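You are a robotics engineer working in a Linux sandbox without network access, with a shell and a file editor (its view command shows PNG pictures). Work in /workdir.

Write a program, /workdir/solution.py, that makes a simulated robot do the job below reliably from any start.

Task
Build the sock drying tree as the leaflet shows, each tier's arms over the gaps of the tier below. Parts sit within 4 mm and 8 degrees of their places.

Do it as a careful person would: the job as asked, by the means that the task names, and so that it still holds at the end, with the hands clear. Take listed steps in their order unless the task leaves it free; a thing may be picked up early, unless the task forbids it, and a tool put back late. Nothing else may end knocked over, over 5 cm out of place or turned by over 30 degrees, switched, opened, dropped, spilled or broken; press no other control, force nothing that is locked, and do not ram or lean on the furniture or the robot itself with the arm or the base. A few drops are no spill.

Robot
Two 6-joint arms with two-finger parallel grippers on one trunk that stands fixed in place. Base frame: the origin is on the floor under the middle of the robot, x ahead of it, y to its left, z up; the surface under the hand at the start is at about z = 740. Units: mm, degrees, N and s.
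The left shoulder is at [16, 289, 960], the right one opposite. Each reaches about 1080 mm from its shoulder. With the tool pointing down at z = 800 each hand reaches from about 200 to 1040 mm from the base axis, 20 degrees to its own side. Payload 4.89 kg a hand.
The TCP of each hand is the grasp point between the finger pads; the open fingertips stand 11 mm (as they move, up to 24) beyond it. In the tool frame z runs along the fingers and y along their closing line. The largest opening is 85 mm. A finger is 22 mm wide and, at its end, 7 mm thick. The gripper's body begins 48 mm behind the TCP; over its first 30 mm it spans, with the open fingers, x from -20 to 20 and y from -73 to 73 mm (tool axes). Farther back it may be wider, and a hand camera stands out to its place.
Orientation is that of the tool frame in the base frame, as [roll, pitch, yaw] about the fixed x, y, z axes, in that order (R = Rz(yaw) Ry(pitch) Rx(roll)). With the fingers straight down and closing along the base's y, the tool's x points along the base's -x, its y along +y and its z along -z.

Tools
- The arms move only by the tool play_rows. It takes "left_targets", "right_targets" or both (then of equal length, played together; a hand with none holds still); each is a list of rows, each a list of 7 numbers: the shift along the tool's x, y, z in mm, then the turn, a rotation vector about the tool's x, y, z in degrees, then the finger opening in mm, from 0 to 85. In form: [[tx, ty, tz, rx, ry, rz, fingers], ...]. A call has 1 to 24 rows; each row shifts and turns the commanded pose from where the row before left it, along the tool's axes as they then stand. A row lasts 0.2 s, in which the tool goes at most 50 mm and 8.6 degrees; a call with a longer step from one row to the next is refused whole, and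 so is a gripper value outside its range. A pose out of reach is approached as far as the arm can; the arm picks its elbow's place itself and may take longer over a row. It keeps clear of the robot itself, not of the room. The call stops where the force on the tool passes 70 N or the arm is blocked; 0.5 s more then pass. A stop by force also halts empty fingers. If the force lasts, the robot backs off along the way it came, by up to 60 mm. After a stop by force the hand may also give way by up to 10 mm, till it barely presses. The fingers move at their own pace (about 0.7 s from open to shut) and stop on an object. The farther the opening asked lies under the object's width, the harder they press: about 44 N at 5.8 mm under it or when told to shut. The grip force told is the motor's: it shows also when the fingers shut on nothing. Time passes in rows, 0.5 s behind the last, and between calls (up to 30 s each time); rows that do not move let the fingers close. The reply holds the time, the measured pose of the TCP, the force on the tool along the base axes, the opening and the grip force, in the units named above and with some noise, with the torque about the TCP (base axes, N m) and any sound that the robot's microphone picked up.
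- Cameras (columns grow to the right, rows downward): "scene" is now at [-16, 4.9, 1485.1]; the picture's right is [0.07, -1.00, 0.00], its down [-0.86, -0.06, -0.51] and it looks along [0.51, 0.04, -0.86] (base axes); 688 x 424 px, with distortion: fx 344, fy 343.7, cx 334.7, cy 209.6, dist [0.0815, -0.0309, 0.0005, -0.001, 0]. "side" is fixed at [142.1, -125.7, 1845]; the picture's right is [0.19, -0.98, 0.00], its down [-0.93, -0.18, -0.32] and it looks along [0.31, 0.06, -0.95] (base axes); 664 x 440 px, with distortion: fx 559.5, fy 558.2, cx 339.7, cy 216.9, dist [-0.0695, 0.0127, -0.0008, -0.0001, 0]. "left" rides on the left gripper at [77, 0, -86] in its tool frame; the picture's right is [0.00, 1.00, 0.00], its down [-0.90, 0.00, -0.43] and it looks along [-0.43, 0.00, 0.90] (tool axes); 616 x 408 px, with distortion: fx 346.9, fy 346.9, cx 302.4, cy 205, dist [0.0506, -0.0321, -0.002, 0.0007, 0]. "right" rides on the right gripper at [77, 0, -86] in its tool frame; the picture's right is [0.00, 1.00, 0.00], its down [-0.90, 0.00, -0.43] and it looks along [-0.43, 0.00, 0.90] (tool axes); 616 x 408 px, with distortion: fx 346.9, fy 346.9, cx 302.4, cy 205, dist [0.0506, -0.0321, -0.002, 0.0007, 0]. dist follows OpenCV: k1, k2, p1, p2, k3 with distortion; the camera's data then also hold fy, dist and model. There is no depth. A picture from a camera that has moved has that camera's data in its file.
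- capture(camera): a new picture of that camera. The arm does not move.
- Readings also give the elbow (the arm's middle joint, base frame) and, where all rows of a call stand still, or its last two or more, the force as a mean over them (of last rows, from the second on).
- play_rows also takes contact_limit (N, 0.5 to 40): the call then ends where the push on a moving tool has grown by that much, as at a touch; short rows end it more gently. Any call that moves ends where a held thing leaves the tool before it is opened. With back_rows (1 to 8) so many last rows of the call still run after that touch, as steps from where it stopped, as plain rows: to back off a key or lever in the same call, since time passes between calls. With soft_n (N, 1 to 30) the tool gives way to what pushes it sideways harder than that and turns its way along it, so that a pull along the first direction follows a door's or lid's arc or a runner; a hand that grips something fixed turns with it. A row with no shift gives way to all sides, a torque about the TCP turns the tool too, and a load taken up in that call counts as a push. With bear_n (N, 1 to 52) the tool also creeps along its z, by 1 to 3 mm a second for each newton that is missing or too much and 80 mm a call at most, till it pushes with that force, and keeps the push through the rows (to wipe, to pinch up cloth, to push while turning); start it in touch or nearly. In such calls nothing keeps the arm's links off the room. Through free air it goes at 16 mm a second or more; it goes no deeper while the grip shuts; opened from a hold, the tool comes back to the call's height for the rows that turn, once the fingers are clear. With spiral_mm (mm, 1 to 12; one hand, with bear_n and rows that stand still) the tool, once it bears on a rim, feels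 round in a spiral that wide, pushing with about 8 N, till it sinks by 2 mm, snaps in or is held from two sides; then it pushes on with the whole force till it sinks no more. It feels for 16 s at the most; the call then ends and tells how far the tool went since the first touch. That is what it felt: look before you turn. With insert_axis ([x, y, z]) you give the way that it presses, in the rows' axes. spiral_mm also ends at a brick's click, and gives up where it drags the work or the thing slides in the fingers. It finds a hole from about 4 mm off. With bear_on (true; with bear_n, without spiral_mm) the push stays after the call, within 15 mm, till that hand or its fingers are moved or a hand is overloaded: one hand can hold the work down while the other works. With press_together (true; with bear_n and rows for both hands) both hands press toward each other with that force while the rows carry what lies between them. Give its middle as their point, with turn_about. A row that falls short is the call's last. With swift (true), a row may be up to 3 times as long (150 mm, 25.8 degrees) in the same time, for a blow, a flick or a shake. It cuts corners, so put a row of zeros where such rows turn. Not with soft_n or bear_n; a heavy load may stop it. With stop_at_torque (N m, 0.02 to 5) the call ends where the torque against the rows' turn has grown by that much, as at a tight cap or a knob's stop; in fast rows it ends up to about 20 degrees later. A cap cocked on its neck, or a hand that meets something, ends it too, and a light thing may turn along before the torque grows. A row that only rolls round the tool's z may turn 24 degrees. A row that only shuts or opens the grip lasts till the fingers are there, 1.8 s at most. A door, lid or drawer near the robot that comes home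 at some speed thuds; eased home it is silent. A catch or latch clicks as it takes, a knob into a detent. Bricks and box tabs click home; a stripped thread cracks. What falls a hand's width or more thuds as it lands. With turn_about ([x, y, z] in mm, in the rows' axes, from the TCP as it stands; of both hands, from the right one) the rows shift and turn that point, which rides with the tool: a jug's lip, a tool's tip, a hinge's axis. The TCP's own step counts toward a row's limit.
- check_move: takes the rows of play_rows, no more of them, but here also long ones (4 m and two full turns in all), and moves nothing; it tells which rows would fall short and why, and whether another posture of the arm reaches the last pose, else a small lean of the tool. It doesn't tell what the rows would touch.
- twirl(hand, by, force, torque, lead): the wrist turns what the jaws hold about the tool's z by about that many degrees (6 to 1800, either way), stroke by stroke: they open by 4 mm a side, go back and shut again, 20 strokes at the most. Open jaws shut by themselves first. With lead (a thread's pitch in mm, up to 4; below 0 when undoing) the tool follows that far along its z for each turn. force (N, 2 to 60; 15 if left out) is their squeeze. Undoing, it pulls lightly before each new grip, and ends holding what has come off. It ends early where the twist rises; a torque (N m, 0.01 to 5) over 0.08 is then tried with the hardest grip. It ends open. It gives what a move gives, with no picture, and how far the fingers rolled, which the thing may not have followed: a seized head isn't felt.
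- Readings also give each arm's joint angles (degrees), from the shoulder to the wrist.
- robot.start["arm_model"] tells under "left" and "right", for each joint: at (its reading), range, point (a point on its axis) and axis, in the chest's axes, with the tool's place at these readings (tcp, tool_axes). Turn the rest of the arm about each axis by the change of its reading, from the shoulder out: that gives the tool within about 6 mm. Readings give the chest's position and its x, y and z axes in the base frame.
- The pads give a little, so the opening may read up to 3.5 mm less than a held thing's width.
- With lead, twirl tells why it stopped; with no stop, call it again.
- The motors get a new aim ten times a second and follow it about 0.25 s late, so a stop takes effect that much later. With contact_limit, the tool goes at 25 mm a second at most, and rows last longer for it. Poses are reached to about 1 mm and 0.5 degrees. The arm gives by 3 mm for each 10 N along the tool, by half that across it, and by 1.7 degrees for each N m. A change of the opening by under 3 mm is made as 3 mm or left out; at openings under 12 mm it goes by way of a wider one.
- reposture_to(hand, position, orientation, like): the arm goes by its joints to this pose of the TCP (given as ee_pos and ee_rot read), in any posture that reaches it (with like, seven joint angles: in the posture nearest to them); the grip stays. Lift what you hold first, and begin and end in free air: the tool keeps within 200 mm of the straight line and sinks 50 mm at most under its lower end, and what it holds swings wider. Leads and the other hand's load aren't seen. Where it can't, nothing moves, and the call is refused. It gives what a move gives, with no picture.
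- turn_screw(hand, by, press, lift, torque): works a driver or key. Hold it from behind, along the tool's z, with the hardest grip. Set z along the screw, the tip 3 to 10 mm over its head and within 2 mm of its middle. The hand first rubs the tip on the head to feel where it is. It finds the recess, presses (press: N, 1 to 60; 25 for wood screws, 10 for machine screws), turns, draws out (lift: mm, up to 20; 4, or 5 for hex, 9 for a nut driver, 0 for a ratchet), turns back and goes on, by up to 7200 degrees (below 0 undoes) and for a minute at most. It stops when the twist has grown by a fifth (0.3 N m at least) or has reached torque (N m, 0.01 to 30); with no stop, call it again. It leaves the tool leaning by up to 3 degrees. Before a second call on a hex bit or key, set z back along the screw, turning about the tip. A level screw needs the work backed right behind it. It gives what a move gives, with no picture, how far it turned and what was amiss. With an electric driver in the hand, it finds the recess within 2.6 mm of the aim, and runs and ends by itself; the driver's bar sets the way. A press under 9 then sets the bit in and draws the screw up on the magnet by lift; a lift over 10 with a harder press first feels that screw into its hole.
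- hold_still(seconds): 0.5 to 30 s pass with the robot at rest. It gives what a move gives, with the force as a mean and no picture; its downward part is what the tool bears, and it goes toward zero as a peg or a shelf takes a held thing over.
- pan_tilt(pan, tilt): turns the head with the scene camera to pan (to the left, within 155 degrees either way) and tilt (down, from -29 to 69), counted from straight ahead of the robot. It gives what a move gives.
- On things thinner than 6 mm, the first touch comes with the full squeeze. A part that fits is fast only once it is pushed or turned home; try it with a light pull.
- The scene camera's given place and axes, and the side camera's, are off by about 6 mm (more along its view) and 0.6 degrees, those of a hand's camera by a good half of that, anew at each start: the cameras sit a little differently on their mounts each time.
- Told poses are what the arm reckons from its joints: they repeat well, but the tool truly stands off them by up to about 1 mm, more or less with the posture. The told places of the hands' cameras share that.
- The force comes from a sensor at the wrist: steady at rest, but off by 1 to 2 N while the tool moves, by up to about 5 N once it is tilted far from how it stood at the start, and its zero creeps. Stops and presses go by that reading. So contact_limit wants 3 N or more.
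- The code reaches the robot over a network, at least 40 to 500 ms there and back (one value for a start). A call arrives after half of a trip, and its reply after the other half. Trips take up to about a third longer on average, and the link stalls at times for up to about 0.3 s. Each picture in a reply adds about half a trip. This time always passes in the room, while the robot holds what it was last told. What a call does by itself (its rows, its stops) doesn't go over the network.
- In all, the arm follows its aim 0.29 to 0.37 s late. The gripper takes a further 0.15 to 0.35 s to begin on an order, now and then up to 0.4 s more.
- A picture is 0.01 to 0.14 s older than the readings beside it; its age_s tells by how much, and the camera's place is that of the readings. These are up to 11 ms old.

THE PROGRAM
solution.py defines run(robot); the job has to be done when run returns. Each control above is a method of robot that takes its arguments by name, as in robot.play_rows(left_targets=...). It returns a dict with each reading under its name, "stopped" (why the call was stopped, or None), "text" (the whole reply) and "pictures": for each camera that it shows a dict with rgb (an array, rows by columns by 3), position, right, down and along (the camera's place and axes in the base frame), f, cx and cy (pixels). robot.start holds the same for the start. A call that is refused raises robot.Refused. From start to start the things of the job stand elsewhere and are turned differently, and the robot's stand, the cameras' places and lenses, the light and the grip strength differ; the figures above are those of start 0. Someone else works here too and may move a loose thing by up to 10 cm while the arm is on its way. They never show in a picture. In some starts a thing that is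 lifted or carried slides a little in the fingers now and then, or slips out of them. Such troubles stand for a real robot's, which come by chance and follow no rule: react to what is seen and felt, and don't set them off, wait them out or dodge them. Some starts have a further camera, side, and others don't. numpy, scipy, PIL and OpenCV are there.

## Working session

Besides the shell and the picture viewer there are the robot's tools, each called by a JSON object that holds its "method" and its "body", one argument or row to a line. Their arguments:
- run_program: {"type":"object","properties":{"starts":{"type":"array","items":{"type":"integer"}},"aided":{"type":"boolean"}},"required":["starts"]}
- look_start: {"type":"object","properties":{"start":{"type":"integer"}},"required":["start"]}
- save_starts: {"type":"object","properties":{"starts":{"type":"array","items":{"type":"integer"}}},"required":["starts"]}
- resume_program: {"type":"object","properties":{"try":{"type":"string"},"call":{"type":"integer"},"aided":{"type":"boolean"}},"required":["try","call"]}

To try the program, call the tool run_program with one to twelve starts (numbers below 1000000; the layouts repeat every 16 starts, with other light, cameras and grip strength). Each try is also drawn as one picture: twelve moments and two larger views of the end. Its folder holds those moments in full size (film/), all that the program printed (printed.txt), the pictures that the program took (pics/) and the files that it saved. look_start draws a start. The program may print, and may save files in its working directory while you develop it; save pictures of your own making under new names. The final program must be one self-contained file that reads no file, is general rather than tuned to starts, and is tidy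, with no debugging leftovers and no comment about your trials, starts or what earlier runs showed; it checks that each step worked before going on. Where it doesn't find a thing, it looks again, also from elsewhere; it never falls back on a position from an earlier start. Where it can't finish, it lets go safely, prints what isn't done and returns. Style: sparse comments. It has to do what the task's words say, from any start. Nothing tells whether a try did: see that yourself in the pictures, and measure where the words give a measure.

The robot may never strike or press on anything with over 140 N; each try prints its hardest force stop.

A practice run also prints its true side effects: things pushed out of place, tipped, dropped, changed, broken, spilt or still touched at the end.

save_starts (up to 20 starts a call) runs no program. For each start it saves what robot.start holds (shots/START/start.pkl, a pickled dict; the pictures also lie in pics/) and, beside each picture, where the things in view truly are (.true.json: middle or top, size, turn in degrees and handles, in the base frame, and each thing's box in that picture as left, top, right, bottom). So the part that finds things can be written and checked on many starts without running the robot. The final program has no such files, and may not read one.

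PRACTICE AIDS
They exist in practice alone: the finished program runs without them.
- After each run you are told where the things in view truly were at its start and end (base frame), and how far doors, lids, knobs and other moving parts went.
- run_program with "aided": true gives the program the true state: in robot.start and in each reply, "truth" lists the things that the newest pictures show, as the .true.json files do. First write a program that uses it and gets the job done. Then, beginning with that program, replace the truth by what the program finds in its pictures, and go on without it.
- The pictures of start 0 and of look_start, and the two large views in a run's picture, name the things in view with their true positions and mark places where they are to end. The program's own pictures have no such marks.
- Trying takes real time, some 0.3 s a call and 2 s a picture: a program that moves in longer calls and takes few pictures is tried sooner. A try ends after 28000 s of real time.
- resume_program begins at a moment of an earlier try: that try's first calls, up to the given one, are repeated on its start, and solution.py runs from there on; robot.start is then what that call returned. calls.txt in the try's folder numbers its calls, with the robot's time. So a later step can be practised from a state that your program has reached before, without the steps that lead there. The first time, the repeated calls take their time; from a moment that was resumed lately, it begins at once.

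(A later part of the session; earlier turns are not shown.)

{"method": "run_program", "body": {
  "starts": [32,33,34,35,36,37,38,39,40,41,42,43]
}}

```text
start 32: the program ran to its end; ended at 686 s after 344 calls; force stops 0; side effects: none; picture: runs/017_start32/film.png
truly, at the start (base frame, mm): drying tree foot middle [413.0, 3.0, 758.0], turned 89.0 degrees; tree stem middle [481.0, 235.0, 784.0], turned -76.0 degrees; wooden arm middle [275.0, -251.0, 762.0], turned 177.0 degrees; wooden arm middle [308.0, -253.0, 762.0], turned -3.0 degrees; wooden arm middle [340.0, -254.0, 762.0], turned -3.0 degrees; tree stem middle [390.0, 327.0, 784.0], turned -36.0 degrees; wooden arm middle [372.0, -256.0, 762.0], turned -3.0 degrees; wooden arm middle [404.0, -257.0, 762.0], turned -3.0 degrees; wooden arm middle [434.0, -259.0, 762.0], turned 177.0 degrees; tree stem middle [298.0, 223.0, 784.0], turned -106.0 degrees; wooden arm middle [467.0, -261.0, 762.0], turned -3.0 degrees; wooden arm middle [499.0, -262.0, 762.0], turned -3.0 degrees; wooden arm middle [530.0, -264.0, 762.0], turned 177.0 degrees; wooden finial middle [278.0, 340.0, 767.0], turned -86.0 degrees; drying tree leaflet middle [768.0, 17.0, 873.0], turned -90.0 degrees; grey dowel tray middle [403.0, -259.0, 751.0], turned -93.0 degrees
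truly, at the end (base frame, mm): drying tree foot middle [413.0, 3.0, 758.0], turned 89.0 degrees; tree stem middle [420.0, -1.0, 917.0], turned -32.0 degrees; wooden arm middle [471.0, -33.0, 955.0], turned -167.0 degrees; wooden arm middle [353.0, -29.0, 955.0], turned 44.0 degrees; wooden arm middle [416.0, 70.0, 955.0], turned -96.0 degrees; tree stem middle [420.0, 7.0, 857.0], turned 28.0 degrees; wooden arm middle [473.0, 35.0, 895.0], turned -168.0 degrees; wooden arm middle [411.0, -65.0, 895.0], turned 72.0 degrees; wooden arm middle [356.0, 38.0, 895.0], turned -43.0 degrees; tree stem middle [420.0, -2.0, 797.0], turned -32.0 degrees; wooden arm middle [471.0, -33.0, 835.0], turned 132.0 degrees; wooden arm middle [354.0, -29.0, 835.0], turned 18.0 degrees; wooden arm middle [416.0, 71.0, 835.0], turned -76.0 degrees; wooden finial middle [413.0, 3.0, 966.0], turned -60.0 degrees; grey dowel tray middle [407.0, -259.0, 751.0], turned -93.0 degrees; grey stem tray middle [387.0, 282.0, 751.0], turned -86.0 degrees
The tree is built. @340
END t=686 calls=344 cpu=134 @344

start 33: the program ran to its end; ended at 767 s after 379 calls; force stops 0; side effects: none; picture: runs/017_start33/film.png
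truly, at the start (base frame, mm): drying tree foot middle [344.0, -7.0, 758.0], turned 82.0 degrees; tree stem middle [513.0, 278.0, 784.0], turned -80.0 degrees; wooden arm middle [284.0, -336.0, 762.0], turned -171.0 degrees; wooden arm middle [316.0, -331.0, 762.0], turned 9.0 degrees; wooden arm middle [348.0, -326.0, 762.0], turned 9.0 degrees; tree stem middle [427.0, 376.0, 784.0], turned -40.0 degrees; wooden arm middle [380.0, -321.0, 762.0], turned 9.0 degrees; wooden arm middle [411.0, -315.0, 762.0], turned 9.0 degrees; wooden arm middle [442.0, -310.0, 762.0], turned -171.0 degrees; tree stem middle [328.0, 277.0, 784.0], turned -110.0 degrees; wooden arm middle [474.0, -305.0, 762.0], turned 9.0 degrees; wooden arm middle [506.0, -300.0, 762.0], turned 9.0 degrees; wooden arm middle [536.0, -295.0, 762.0], turned -171.0 degrees; wooden finial middle [315.0, 395.0, 767.0], turned -90.0 degrees; drying tree leaflet middle [788.0, 30.0, 873.0], turned -108.0 degrees; grey dowel tray middle [411.0, -317.0, 751.0], turned -81.0 degrees
truly, at the end (base frame, mm): drying tree foot middle [344.0, -7.0, 758.0], turned 82.0 degrees; tree stem middle [350.0, -11.0, 917.0], turned -35.0 degrees; wooden arm middle [282.0, -34.0, 835.0], turned 40.0 degrees; wooden arm middle [351.0, 61.0, 835.0], turned -113.0 degrees; wooden arm middle [399.0, -45.0, 955.0], turned 132.0 degrees; tree stem middle [343.0, -15.0, 857.0], turned -95.0 degrees; wooden arm middle [282.0, -35.0, 955.0], turned 9.0 degrees; wooden arm middle [350.0, 61.0, 955.0], turned -112.0 degrees; wooden arm middle [337.0, -74.0, 895.0], turned 101.0 degrees; tree stem middle [351.0, -11.0, 797.0], turned -36.0 degrees; wooden arm middle [288.0, 33.0, 895.0], turned -52.0 degrees; wooden arm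 middle [405.0, 22.0, 895.0], turned -172.0 degrees; wooden arm middle [399.0, -47.0, 835.0], turned 159.0 degrees; wooden finial middle [344.0, -7.0, 966.0], turned -84.0 degrees; grey stem tray middle [421.0, 331.0, 751.0], turned -90.0 degrees; grey dowel tray middle [411.0, -317.0, 751.0], turned -81.0 degrees
The tree is built. @374
END t=767 calls=379 cpu=136 @379

start 34: the program ran to its end; ended at 726 s after 347 calls; force stops 0; side effects: none; picture: runs/017_start34/film.png
truly, at the start (base frame, mm): drying tree foot middle [536.0, -4.0, 758.0], turned -146.0 degrees; tree stem middle [610.0, 242.0, 784.0], turned -77.0 degrees; wooden arm middle [377.0, -323.0, 762.0], turned -173.0 degrees; wooden arm middle [410.0, -319.0, 762.0], turned 7.0 degrees; wooden arm middle [441.0, -315.0, 762.0], turned 7.0 degrees; tree stem middle [520.0, 335.0, 784.0], turned -37.0 degrees; wooden arm middle [473.0, -311.0, 762.0], turned 7.0 degrees; wooden arm middle [505.0, -307.0, 762.0], turned 7.0 degrees; wooden arm middle [536.0, -303.0, 762.0], turned -173.0 degrees; tree stem middle [426.0, 232.0, 784.0], turned -107.0 degrees; wooden arm middle [568.0, -299.0, 762.0], turned 7.0 degrees; wooden arm middle [600.0, -295.0, 762.0], turned 7.0 degrees; wooden arm middle [631.0, -291.0, 762.0], turned -173.0 degrees; wooden finial middle [407.0, 349.0, 767.0], turned -87.0 degrees; grey dowel tray middle [505.0, -309.0, 751.0], turned -83.0 degrees; drying tree leaflet middle [854.0, 56.0, 873.0], turned -109.0 degrees
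truly, at the end (base frame, mm): drying tree foot middle [536.0, -4.0, 758.0], turned -146.0 degrees; tree stem middle [537.0, -12.0, 917.0], turned -84.0 degrees; wooden arm middle [544.0, -71.0, 955.0], turned 113.0 degrees; wooden arm middle [474.0, 23.0, 955.0], turned -7.0 degrees; wooden arm middle [591.0, 37.0, 955.0], turned -127.0 degrees; tree stem middle [544.0, -7.0, 857.0], turned -24.0 degrees; wooden arm middle [598.0, -31.0, 895.0], turned 173.0 degrees; wooden arm middle [482.0, -44.0, 895.0], turned 46.0 degrees; wooden arm middle [529.0, 64.0, 895.0], turned -67.0 degrees; tree stem middle [537.0, -12.0, 797.0], turned -85.0 degrees; wooden arm middle [543.0, -72.0, 835.0], turned 112.0 degrees; wooden arm middle [475.0, 24.0, 835.0], turned -8.0 degrees; wooden arm middle [592.0, 35.0, 835.0], turned -128.0 degrees; wooden finial middle [537.0, -4.0, 966.0], turned -66.0 degrees; grey dowel tray middle [502.0, -309.0, 751.0], turned -83.0 degrees; grey stem tray middle [516.0, 290.0, 751.0], turned -87.0 degrees
The tree is built. @342
END t=726 calls=347 cpu=134 @347

start 35: the program ran to its end; ended at 614 s after 323 calls; force stops 0; side effects: none; picture: runs/017_start35/film.png
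truly, at the start (base frame, mm): drying tree foot middle [439.0, 4.0, 758.0], turned -13.0 degrees; tree stem middle [532.0, 284.0, 784.0], turned -80.0 degrees; wooden arm middle [334.0, -248.0, 762.0], turned -180.0 degrees; wooden arm middle [367.0, -248.0, 762.0], turned 0.0 degrees; wooden arm middle [399.0, -248.0, 762.0], turned 0.0 degrees; tree stem middle [447.0, 381.0, 784.0], turned -40.0 degrees; wooden arm middle [431.0, -248.0, 762.0], turned 0.0 degrees; wooden arm middle [463.0, -248.0, 762.0], turned 0.0 degrees; wooden arm middle [494.0, -248.0, 762.0], turned -180.0 degrees; tree stem middle [348.0, 284.0, 784.0], turned -110.0 degrees; wooden arm middle [527.0, -248.0, 762.0], turned 0.0 degrees; wooden arm middle [559.0, -248.0, 762.0], turned 0.0 degrees; wooden arm middle [590.0, -248.0, 762.0], turned -180.0 degrees; wooden finial middle [335.0, 402.0, 767.0], turned -90.0 degrees; grey stem tray middle [440.0, 337.0, 751.0], turned -90.0 degrees; grey dowel tray middle [462.0, -250.0, 751.0], turned -90.0 degrees
truly, at the end (base frame, mm): drying tree foot middle [439.0, 4.0, 758.0], turned -13.0 degrees; tree stem middle [532.0, 284.0, 784.0], turned -80.0 degrees; wooden arm middle [334.0, -248.0, 762.0], turned -180.0 degrees; wooden arm middle [367.0, -248.0, 762.0], turned 0.0 degrees; wooden arm middle [399.0, -248.0, 762.0], turned 0.0 degrees; tree stem middle [447.0, 381.0, 784.0], turned -40.0 degrees; wooden arm middle [431.0, -248.0, 762.0], turned 0.0 degrees; wooden arm middle [463.0, -248.0, 762.0], turned 0.0 degrees; wooden arm middle [494.0, -248.0, 762.0], turned -180.0 degrees; tree stem middle [348.0, 284.0, 784.0], turned -110.0 degrees; wooden arm middle [527.0, -248.0, 762.0], turned 0.0 degrees; wooden arm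 middle [559.0, -248.0, 762.0], turned 0.0 degrees; wooden arm middle [590.0, -248.0, 762.0], turned -180.0 degrees; wooden finial middle [335.0, 402.0, 767.0], turned -90.0 degrees; grey stem tray middle [440.0, 337.0, 751.0], turned -90.0 degrees; grey dowel tray middle [462.0, -250.0, 751.0], turned -90.0 degrees
Setback: the foot is not where it was. @31
Setback: the foot is not where it was. @63
Setback: the foot is not where it was. @95
Setback: the foot is not where it was. @127
Setback: the foot is not where it was. @158
Setback: the foot is not where it was. @189
Setback: the foot is not where it was. @222
Setback: the foot is not where it was. @256
Setback: the foot is not where it was. @288
Setback: the foot is not where it was. @321
Stopped after too many setbacks. Not fitted: stem, arm, arm, arm, stem, arm, arm, arm, stem, arm, arm, arm, finial. @321
END t=614 calls=323 cpu=77 @323

start 36: the program ran to its end; ended at 791 s after 361 calls; force stops 0; side effects: none; picture: runs/017_start36/film.png
truly, at the start (base frame, mm): drying tree foot middle [526.0, -23.0, 758.0], turned -20.0 degrees; tree stem middle [596.0, 223.0, 784.0], turned -86.0 degrees; wooden arm middle [375.0, -314.0, 762.0], turned -176.0 degrees; wooden arm middle [408.0, -312.0, 762.0], turned 4.0 degrees; wooden arm middle [440.0, -310.0, 762.0], turned 4.0 degrees; tree stem middle [520.0, 328.0, 784.0], turned -46.0 degrees; wooden arm middle [472.0, -308.0, 762.0], turned 4.0 degrees; wooden arm middle [504.0, -306.0, 762.0], turned 4.0 degrees; wooden arm middle [535.0, -304.0, 762.0], turned -176.0 degrees; tree stem middle [412.0, 241.0, 784.0], turned -116.0 degrees; wooden arm middle [568.0, -302.0, 762.0], turned 4.0 degrees; wooden arm middle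 [600.0, -300.0, 762.0], turned 4.0 degrees; wooden arm middle [631.0, -298.0, 762.0], turned -176.0 degrees; wooden finial middle [411.0, 359.0, 767.0], turned -96.0 degrees; drying tree leaflet middle [884.0, -68.0, 873.0], turned -105.0 degrees; grey dowel tray middle [503.0, -308.0, 751.0], turned -86.0 degrees
truly, at the end (base frame, mm): drying tree foot middle [527.0, -23.0, 758.0], turned -20.0 degrees; tree stem middle [528.0, -31.0, 917.0], turned -79.0 degrees; wooden arm middle [540.0, -89.0, 955.0], turned 118.0 degrees; wooden arm middle [462.0, -1.0, 955.0], turned -35.0 degrees; wooden arm middle [577.0, 22.0, 955.0], turned -155.0 degrees; tree stem middle [534.0, -25.0, 857.0], turned -19.0 degrees; wooden arm middle [591.0, -44.0, 895.0], turned 145.0 degrees; wooden arm middle [476.0, -67.0, 895.0], turned 39.0 degrees; wooden arm middle [513.0, 44.0, 895.0], turned -62.0 degrees; tree stem middle [528.0, -31.0, 797.0], turned -80.0 degrees; wooden arm middle [538.0, -90.0, 835.0], turned 83.0 degrees; wooden arm middle [463.0, 1.0, 835.0], turned -37.0 degrees; wooden arm middle [579.0, 21.0, 835.0], turned -124.0 degrees; wooden finial middle [526.0, -22.0, 966.0], turned -94.0 degrees; grey dowel tray middle [503.0, -308.0, 751.0], turned -86.0 degrees; grey stem tray middle [510.0, 284.0, 751.0], turned -96.0 degrees
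The tree is built. @357
END t=791 calls=361 cpu=132 @361

start 37: the program ran to its end; ended at 1088 s after 489 calls; force stops 0; side effects: none; picture: runs/017_start37/film.png
truly, at the start (base frame, mm): drying tree foot middle [493.0, -57.0, 758.0], turned 75.0 degrees; tree stem middle [530.0, 209.0, 784.0], turned -76.0 degrees; wooden arm middle [331.0, -390.0, 762.0], turned -175.0 degrees; wooden arm middle [364.0, -387.0, 762.0], turned 5.0 degrees; wooden arm middle [395.0, -385.0, 762.0], turned 5.0 degrees; tree stem middle [438.0, 301.0, 784.0], turned -36.0 degrees; wooden arm middle [427.0, -382.0, 762.0], turned 5.0 degrees; wooden arm middle [459.0, -379.0, 762.0], turned 5.0 degrees; wooden arm middle [490.0, -376.0, 762.0], turned -175.0 degrees; tree stem middle [346.0, 198.0, 784.0], turned -106.0 degrees; wooden arm middle [523.0, -373.0, 762.0], turned 5.0 degrees; wooden arm middle [555.0, -370.0, 762.0], turned 5.0 degrees; wooden arm middle [586.0, -368.0, 762.0], turned -175.0 degrees; wooden finial middle [326.0, 314.0, 767.0], turned -86.0 degrees; drying tree leaflet middle [838.0, -14.0, 873.0], turned -108.0 degrees; grey dowel tray middle [459.0, -381.0, 751.0], turned -85.0 degrees
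truly, at the end (base frame, mm): drying tree foot middle [493.0, -57.0, 758.0], turned 75.0 degrees; tree stem middle [491.0, -65.0, 857.0], turned -107.0 degrees; wooden arm middle [539.0, -107.0, 955.0], turned 125.0 degrees; wooden arm middle [427.0, -72.0, 835.0], turned -3.0 degrees; wooden arm middle [513.0, 8.0, 835.0], turned -123.0 degrees; tree stem middle [499.0, -63.0, 917.0], turned -48.0 degrees; wooden arm middle [427.0, -70.0, 955.0], turned -5.0 degrees; wooden arm middle [515.0, 8.0, 955.0], turned -125.0 degrees; wooden arm middle [474.0, -121.0, 895.0], turned 66.0 degrees; tree stem middle [499.0, -63.0, 797.0], turned -47.0 degrees; wooden arm middle [448.0, -7.0, 895.0], turned -64.0 degrees; wooden arm middle [560.0, -42.0, 895.0], turned 176.0 degrees; wooden arm middle [540.0, -106.0, 835.0], turned 127.0 degrees; wooden finial middle [494.0, -56.0, 966.0], turned -58.0 degrees; grey dowel tray middle [467.0, -380.0, 751.0], turned -85.0 degrees; grey stem tray middle [435.0, 256.0, 751.0], turned -86.0 degrees
The tree is built. @485
END t=1088 calls=489 cpu=288 @489

start 38: the program ran to its end; ended at 815 s after 356 calls; force stops 0; side effects: none; picture: runs/017_start38/film.png
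truly, at the start (base frame, mm): drying tree foot middle [447.0, 66.0, 758.0], turned 109.0 degrees; tree stem middle [528.0, 363.0, 784.0], turned -78.0 degrees; wooden arm middle [337.0, -256.0, 762.0], turned -176.0 degrees; wooden arm middle [370.0, -253.0, 762.0], turned 4.0 degrees; wooden arm middle [402.0, -251.0, 762.0], turned 4.0 degrees; tree stem middle [439.0, 457.0, 784.0], turned -38.0 degrees; wooden arm middle [434.0, -248.0, 762.0], turned 4.0 degrees; wooden arm middle [466.0, -246.0, 762.0], turned 4.0 degrees; wooden arm middle [497.0, -244.0, 762.0], turned -176.0 degrees; tree stem middle [344.0, 356.0, 784.0], turned -108.0 degrees; wooden arm middle [530.0, -241.0, 762.0], turned 4.0 degrees; wooden arm middle [561.0, -239.0, 762.0], turned 4.0 degrees; wooden arm middle [592.0, -236.0, 762.0], turned -176.0 degrees; wooden finial middle [327.0, 474.0, 767.0], turned -88.0 degrees; drying tree leaflet middle [822.0, 55.0, 873.0], turned -90.0 degrees; grey dowel tray middle [465.0, -248.0, 751.0], turned -86.0 degrees
truly, at the end (base frame, mm): drying tree foot middle [447.0, 66.0, 758.0], turned 109.0 degrees; tree stem middle [454.0, 64.0, 917.0], turned -10.0 degrees; wooden arm middle [513.0, 54.0, 956.0], turned -159.0 degrees; wooden arm middle [403.0, 14.0, 955.0], turned 67.0 degrees; wooden arm middle [423.0, 130.0, 955.0], turned -86.0 degrees; tree stem middle [449.0, 58.0, 857.0], turned -70.0 degrees; wooden arm middle [470.0, 2.0, 895.0], turned 94.0 degrees; wooden arm middle [380.0, 78.0, 895.0], turned 0.0 degrees; wooden arm middle [490.0, 118.0, 895.0], turned -114.0 degrees; tree stem middle [441.0, 59.0, 797.0], turned -130.0 degrees; wooden arm middle [403.0, 14.0, 835.0], turned 73.0 degrees; wooden arm middle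 [424.0, 130.0, 835.0], turned -87.0 degrees; wooden arm middle [513.0, 53.0, 835.0], turned -174.0 degrees; wooden finial middle [446.0, 66.0, 966.0], turned -87.0 degrees; grey dowel tray middle [460.0, -248.0, 751.0], turned -85.0 degrees; grey stem tray middle [434.0, 412.0, 751.0], turned -88.0 degrees
The tree is built. @352
END t=815 calls=356 cpu=133 @356

start 39: the program ran to its end; ended at 779 s after 351 calls; force stops 0; side effects: none; picture: runs/017_start39/film.png
truly, at the start (base frame, mm): drying tree foot middle [482.0, 46.0, 758.0], turned -94.0 degrees; tree stem middle [560.0, 310.0, 784.0], turned -73.0 degrees; wooden arm middle [333.0, -251.0, 762.0], turned -170.0 degrees; wooden arm middle [366.0, -245.0, 762.0], turned 10.0 degrees; wooden arm middle [397.0, -239.0, 762.0], turned 10.0 degrees; tree stem middle [463.0, 396.0, 784.0], turned -33.0 degrees; wooden arm middle [429.0, -234.0, 762.0], turned 10.0 degrees; wooden arm middle [460.0, -228.0, 762.0], turned 10.0 degrees; wooden arm middle [491.0, -222.0, 762.0], turned -170.0 degrees; tree stem middle [377.0, 287.0, 784.0], turned -103.0 degrees; wooden arm middle [523.0, -216.0, 762.0], turned 10.0 degrees; wooden arm middle [555.0, -211.0, 762.0], turned 10.0 degrees; wooden arm middle [585.0, -205.0, 762.0], turned -170.0 degrees; wooden finial middle [350.0, 403.0, 767.0], turned -83.0 degrees; grey dowel tray middle [460.0, -230.0, 751.0], turned -80.0 degrees; grey stem tray middle [463.0, 351.0, 751.0], turned -83.0 degrees
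truly, at the end (base frame, mm): drying tree foot middle [482.0, 46.0, 758.0], turned -94.0 degrees; tree stem middle [489.0, 42.0, 917.0], turned -32.0 degrees; wooden arm middle [540.0, 10.0, 955.0], turned 165.0 degrees; wooden arm middle [422.0, 14.0, 955.0], turned -16.0 degrees; wooden arm middle [484.0, 114.0, 955.0], turned -108.0 degrees; tree stem middle [482.0, 38.0, 857.0], turned -93.0 degrees; wooden arm middle [479.0, -22.0, 895.0], turned 71.0 degrees; wooden arm middle [425.0, 83.0, 895.0], turned -49.0 degrees; wooden arm middle [542.0, 77.0, 895.0], turned -169.0 degrees; tree stem middle [489.0, 41.0, 797.0], turned -33.0 degrees; wooden arm middle [538.0, 9.0, 835.0], turned 130.0 degrees; wooden arm middle [421.0, 16.0, 835.0], turned -2.0 degrees; wooden arm middle [486.0, 114.0, 835.0], turned -77.0 degrees; wooden finial middle [482.0, 46.0, 966.0], turned -87.0 degrees; grey stem tray middle [463.0, 351.0, 751.0], turned -83.0 degrees; grey dowel tray middle [461.0, -230.0, 751.0], turned -80.0 degrees
The tree is built. @347
END t=778 calls=351 cpu=139 @351

start 40: the program ran to its end; ended at 948 s after 498 calls; force stops 0; side effects: none; picture: runs/017_start40/film.png
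truly, at the start (base frame, mm): drying tree foot middle [385.0, 19.0, 758.0], turned -21.0 degrees; tree stem middle [496.0, 241.0, 784.0], turned -88.0 degrees; wooden arm middle [289.0, -272.0, 762.0], turned -180.0 degrees; wooden arm middle [322.0, -272.0, 762.0], turned 0.0 degrees; wooden arm middle [354.0, -272.0, 762.0], turned 0.0 degrees; tree stem middle [425.0, 349.0, 784.0], turned -48.0 degrees; wooden arm middle [386.0, -272.0, 762.0], turned 0.0 degrees; wooden arm middle [418.0, -271.0, 762.0], turned 0.0 degrees; wooden arm middle [449.0, -271.0, 762.0], turned -180.0 degrees; tree stem middle [313.0, 266.0, 784.0], turned -118.0 degrees; wooden arm middle [482.0, -271.0, 762.0], turned 0.0 degrees; wooden arm middle [514.0, -271.0, 762.0], turned 0.0 degrees; wooden arm middle [545.0, -271.0, 762.0], turned -180.0 degrees; wooden finial middle [317.0, 384.0, 767.0], turned -98.0 degrees; drying tree leaflet middle [771.0, 11.0, 873.0], turned -78.0 degrees; grey stem tray middle [413.0, 306.0, 751.0], turned -98.0 degrees
truly, at the end (base frame, mm): drying tree foot middle [385.0, 19.0, 758.0], turned -21.0 degrees; tree stem middle [379.0, 38.0, 918.0], turned 108.0 degrees; wooden arm middle [356.0, -271.0, 762.0], turned -179.0 degrees; wooden arm middle [373.0, 163.0, 748.0], turned 70.0 degrees; wooden arm middle [392.0, 90.0, 760.0], turned 107.0 degrees; tree stem middle [392.0, 17.0, 857.0], turned -20.0 degrees; wooden arm middle [448.0, -4.0, 895.0], turned 176.0 degrees; wooden arm middle [332.0, -24.0, 895.0], turned 56.0 degrees; wooden arm middle [373.0, 87.0, 895.0], turned -64.0 degrees; tree stem middle [386.0, 11.0, 797.0], turned -81.0 degrees; wooden arm middle [396.0, -48.0, 835.0], turned 116.0 degrees; wooden arm middle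 [321.0, 43.0, 835.0], turned -4.0 degrees; wooden arm middle [437.0, 63.0, 835.0], turned -124.0 degrees; wooden finial middle [317.0, 384.0, 767.0], turned -98.0 degrees; grey stem tray middle [413.0, 306.0, 751.0], turned -98.0 degrees; grey dowel tray middle [420.0, -273.0, 751.0], turned -89.0 degrees
Setback: the tree is not where it was. @313
Setback: the tree is not where it was. @326
Setback: the arm needs another grip. @340
Setback: the tree is not where it was. @373
Setback: the tree is not where it was. @386
Setback: the arm needs another grip. @399
Setback: the tree is not where it was. @429
Setback: the tree is not where it was. @443
Setback: the arm needs another grip. @457
Setback: the tree is not where it was. @488
Stopped after too many setbacks. Not fitted: arm, finial. @488
END t=948 calls=498 cpu=150 @498

start 41: the program ran to its end; ended at 722 s after 349 calls; force stops 0; side effects: none; picture: runs/017_start41/film.png
truly, at the start (base frame, mm): drying tree foot middle [505.0, 51.0, 758.0], turned 70.0 degrees; tree stem middle [528.0, 266.0, 784.0], turned -82.0 degrees; wooden arm middle [330.0, -251.0, 762.0], turned -172.0 degrees; wooden arm middle [363.0, -246.0, 762.0], turned 8.0 degrees; wooden arm middle [394.0, -242.0, 762.0], turned 8.0 degrees; tree stem middle [447.0, 367.0, 784.0], turned -42.0 degrees; wooden arm middle [426.0, -237.0, 762.0], turned 8.0 degrees; wooden arm middle [458.0, -233.0, 762.0], turned 8.0 degrees; wooden arm middle [488.0, -229.0, 762.0], turned -172.0 degrees; tree stem middle [344.0, 274.0, 784.0], turned -112.0 degrees; wooden arm middle [521.0, -224.0, 762.0], turned 8.0 degrees; wooden arm middle [553.0, -219.0, 762.0], turned 8.0 degrees; wooden arm middle [583.0, -215.0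, 762.0], turned -172.0 degrees; wooden finial middle [337.0, 392.0, 767.0], turned -92.0 degrees; grey dowel tray middle [458.0, -235.0, 751.0], turned -82.0 degrees; drying tree leaflet middle [816.0, 4.0, 873.0], turned -99.0 degrees
truly, at the end (base frame, mm): drying tree foot middle [505.0, 51.0, 758.0], turned 70.0 degrees; tree stem middle [510.0, 46.0, 917.0], turned -49.0 degrees; wooden arm middle [549.0, 0.0, 955.0], turned 147.0 degrees; wooden arm middle [438.0, 39.0, 955.0], turned 27.0 degrees; wooden arm middle [528.0, 116.0, 955.0], turned -93.0 degrees; tree stem middle [502.0, 44.0, 857.0], turned -109.0 degrees; wooden arm middle [483.0, -12.0, 895.0], turned 85.0 degrees; wooden arm middle [461.0, 103.0, 895.0], turned -33.0 degrees; wooden arm middle [572.0, 65.0, 895.0], turned -153.0 degrees; tree stem middle [510.0, 45.0, 797.0], turned -50.0 degrees; wooden arm middle [549.0, 0.0, 835.0], turned 146.0 degrees; wooden arm middle [438.0, 40.0, 835.0], turned -6.0 degrees; wooden arm middle [528.0, 116.0, 835.0], turned -93.0 degrees; wooden finial middle [505.0, 52.0, 966.0], turned -94.0 degrees; grey stem tray middle [439.0, 323.0, 751.0], turned -92.0 degrees; grey dowel tray middle [452.0, -236.0, 751.0], turned -82.0 degrees
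The tree is built. @345
END t=722 calls=349 cpu=134 @349

start 42: the program ran to its end; ended at 725 s after 353 calls; force stops 0; side effects: none; picture: runs/017_start42/film.png
truly, at the start (base frame, mm): drying tree foot middle [485.0, 35.0, 758.0], turned 32.0 degrees; tree stem middle [541.0, 262.0, 784.0], turned -88.0 degrees; wooden arm middle [341.0, -280.0, 762.0], turned -175.0 degrees; wooden arm middle [374.0, -276.0, 762.0], turned 5.0 degrees; wooden arm middle [406.0, -273.0, 762.0], turned 5.0 degrees; tree stem middle [471.0, 371.0, 784.0], turned -48.0 degrees; wooden arm middle [437.0, -270.0, 762.0], turned 5.0 degrees; wooden arm middle [469.0, -267.0, 762.0], turned 5.0 degrees; wooden arm middle [500.0, -265.0, 762.0], turned -175.0 degrees; tree stem middle [359.0, 289.0, 784.0], turned -118.0 degrees; wooden arm middle [533.0, -261.0, 762.0], turned 5.0 degrees; wooden arm middle [565.0, -258.0, 762.0], turned 5.0 degrees; wooden arm middle [596.0, -256.0, 762.0], turned -175.0 degrees; wooden finial middle [363.0, 407.0, 767.0], turned -98.0 degrees; grey dowel tray middle [469.0, -270.0, 751.0], turned -85.0 degrees; drying tree leaflet middle [838.0, 106.0, 873.0], turned -92.0 degrees
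truly, at the end (base frame, mm): drying tree foot middle [485.0, 35.0, 758.0], turned 32.0 degrees; tree stem middle [491.0, 31.0, 917.0], turned -30.0 degrees; wooden arm middle [543.0, 1.0, 955.0], turned 165.0 degrees; wooden arm middle [425.0, 1.0, 955.0], turned 13.0 degrees; wooden arm middle [485.0, 103.0, 955.0], turned -107.0 degrees; tree stem middle [484.0, 27.0, 857.0], turned -90.0 degrees; wooden arm middle [484.0, -33.0, 895.0], turned 73.0 degrees; wooden arm middle [426.0, 69.0, 895.0], turned -44.0 degrees; wooden arm middle [543.0, 69.0, 895.0], turned -134.0 degrees; tree stem middle [478.0, 31.0, 797.0], turned -149.0 degrees; wooden arm middle [427.0, -1.0, 835.0], turned 15.0 degrees; wooden arm middle [483.0, 103.0, 835.0], turned -105.0 degrees; wooden arm middle [544.0, 2.0, 835.0], turned 168.0 degrees; wooden finial middle [484.0, 35.0, 966.0], turned -97.0 degrees; grey stem tray middle [458.0, 328.0, 751.0], turned -98.0 degrees; grey dowel tray middle [467.0, -270.0, 751.0], turned -85.0 degrees
The tree is built. @349
END t=725 calls=353 cpu=136 @353

start 43: the program ran to its end; ended at 820 s after 350 calls; force stops 0; side effects: none; picture: runs/017_start43/film.png
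truly, at the start (base frame, mm): drying tree foot middle [615.0, -61.0, 758.0], turned 80.0 degrees; tree stem middle [659.0, 197.0, 784.0], turned -83.0 degrees; wooden arm middle [439.0, -330.0, 762.0], turned 178.0 degrees; wooden arm middle [472.0, -331.0, 762.0], turned -2.0 degrees; wooden arm middle [504.0, -332.0, 762.0], turned -2.0 degrees; tree stem middle [580.0, 299.0, 784.0], turned -43.0 degrees; wooden arm middle [536.0, -333.0, 762.0], turned -2.0 degrees; wooden arm middle [568.0, -334.0, 762.0], turned -2.0 degrees; wooden arm middle [599.0, -335.0, 762.0], turned 178.0 degrees; tree stem middle [475.0, 208.0, 784.0], turned -113.0 degrees; wooden arm middle [632.0, -336.0, 762.0], turned -2.0 degrees; wooden arm middle [664.0, -337.0, 762.0], turned -2.0 degrees; wooden arm middle [695.0, -338.0, 762.0], turned 178.0 degrees; wooden finial middle [470.0, 326.0, 767.0], turned -93.0 degrees; grey stem tray middle [571.0, 255.0, 751.0], turned -93.0 degrees; grey dowel tray middle [568.0, -336.0, 751.0], turned -92.0 degrees
truly, at the end (base frame, mm): drying tree foot middle [615.0, -61.0, 758.0], turned 80.0 degrees; tree stem middle [621.0, -66.0, 917.0], turned -40.0 degrees; wooden arm middle [667.0, -104.0, 955.0], turned 157.0 degrees; wooden arm middle [551.0, -84.0, 955.0], turned 4.0 degrees; wooden arm middle [626.0, 6.0, 955.0], turned -116.0 degrees; tree stem middle [614.0, -69.0, 857.0], turned -98.0 degrees; wooden arm middle [605.0, -128.0, 895.0], turned 65.0 degrees; wooden arm middle [562.0, -19.0, 895.0], turned -55.0 degrees; wooden arm middle [678.0, -36.0, 895.0], turned -142.0 degrees; tree stem middle [621.0, -66.0, 797.0], turned -40.0 degrees; wooden arm middle [667.0, -105.0, 835.0], turned 123.0 degrees; wooden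 arm middle [551.0, -84.0, 835.0], turned 3.0 degrees; wooden arm middle [627.0, 6.0, 835.0], turned -84.0 degrees; wooden finial middle [615.0, -61.0, 966.0], turned -94.0 degrees; grey dowel tray middle [574.0, -336.0, 751.0], turned -92.0 degrees; grey stem tray middle [571.0, 255.0, 751.0], turned -93.0 degrees
The tree is built. @346
END t=820 calls=350 cpu=141 @350
```

```bash
cd /workdir/dev; ls -la; wc -l a_vision.py b_find.py c_motion.py d_task.py dbg.py; ls /workdir/runs | tail -15
```

```text
total 344
drwxr-xr-x 2 agent agent  4096 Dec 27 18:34 .
drwxr-xr-x 7 agent agent  4096 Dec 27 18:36 ..
-rw-r--r-- 1 agent agent 19930 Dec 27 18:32 a_vision.py
-rw-r--r-- 1 agent agent 18575 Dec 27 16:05 a_vision.v1
-rw-r--r-- 1 agent agent 18886 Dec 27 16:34 a_vision.v2
-rw-r--r-- 1 agent agent 19671 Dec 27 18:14 a_vision.v3
-rw-r--r-- 1 agent agent  2195 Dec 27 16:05 b2.py
-rw-r--r-- 1 agent agent  2245 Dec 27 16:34 b3.py
-rw-r--r-- 1 agent agent 12519 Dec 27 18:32 b_find.py
-rw-r--r-- 1 agent agent  6286 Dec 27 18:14 b_find.v3
-rw-r--r-- 1 agent agent  1021 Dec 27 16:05 bench.py
-rwxr-xr-x 1 agent agent   410 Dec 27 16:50 build.sh
-rw-r--r-- 1 agent agent  7224 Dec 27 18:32 c_motion.py
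-rw-r--r-- 1 agent agent 30666 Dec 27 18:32 d_task.py
-rw-r--r-- 1 agent agent 20260 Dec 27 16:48 d_task.v2
-rw-r--r-- 1 agent agent 32972 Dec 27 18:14 d_task.v3
-rw-r--r-- 1 agent agent  3803 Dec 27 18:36 dbg.py
-rw-r--r-- 1 agent agent  1029 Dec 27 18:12 drops.py
-rw-r--r-- 1 agent agent  1693 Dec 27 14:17 e1.py
-rw-r--r-- 1 agent agent  1674 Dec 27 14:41 e2.py
-rw-r--r-- 1 agent agent  1117 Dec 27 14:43 e3.py
-rw-r--r-- 1 agent agent  1760 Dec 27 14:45 e4.py
-rw-r--r-- 1 agent agent  1622 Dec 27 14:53 e5.py
-rw-r--r-- 1 agent agent  3523 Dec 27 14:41 geo.py
-rw-r--r-- 1 agent agent  2497 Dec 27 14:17 lib0.py
-rw-r--r-- 1 agent agent   772 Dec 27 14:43 lib1.py
-rw-r--r-- 1 agent agent  3420 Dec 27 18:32 mock.py
-rw-r--r-- 1 agent agent  1612 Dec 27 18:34 mock2.py
-rw-r--r-- 1 agent agent  1559 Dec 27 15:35 rev.py
-rw-r--r-- 1 agent agent   925 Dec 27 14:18 show.py
-rw-r--r-- 1 agent agent   552 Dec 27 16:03 sim.py
-rw-r--r-- 1 agent agent  2110 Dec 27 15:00 t1.py
-rw-r--r-- 1 agent agent  2087 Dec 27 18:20 t10.py
-rw-r--r-- 1 agent agent   669 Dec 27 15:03 t2.py
-rw-r--r-- 1 agent agent   729 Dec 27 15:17 t3.py
-rw-r--r-- 1 agent agent   288 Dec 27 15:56 t4.py
-rw-r--r-- 1 agent agent   750 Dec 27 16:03 t5.py
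-rw-r--r-- 1 agent agent  1356 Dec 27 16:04 t6.py
-rw-r--r-- 1 agent agent   999 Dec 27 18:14 t7.py
-rw-r--r-- 1 agent agent   834 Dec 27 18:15 t8.py
-rw-r--r-- 1 agent agent  1308 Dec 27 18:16 t9.py
-rw-r--r-- 1 agent agent  1463 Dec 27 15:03 tools.py
-rw-r--r-- 1 agent agent   548 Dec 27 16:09 x1.py
-rw-r--r-- 1 agent agent  2733 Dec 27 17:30 x_drop.py
  422 a_vision.py
  252 b_find.py
  176 c_motion.py
  629 d_task.py
   87 dbg.py
 1566 total
016_start25
016_start28
016_start30
017_start32
017_start33
017_start34
017_start35
017_start36
017_start37
017_start38
017_start39
017_start40
017_start41
017_start42
017_start43
```

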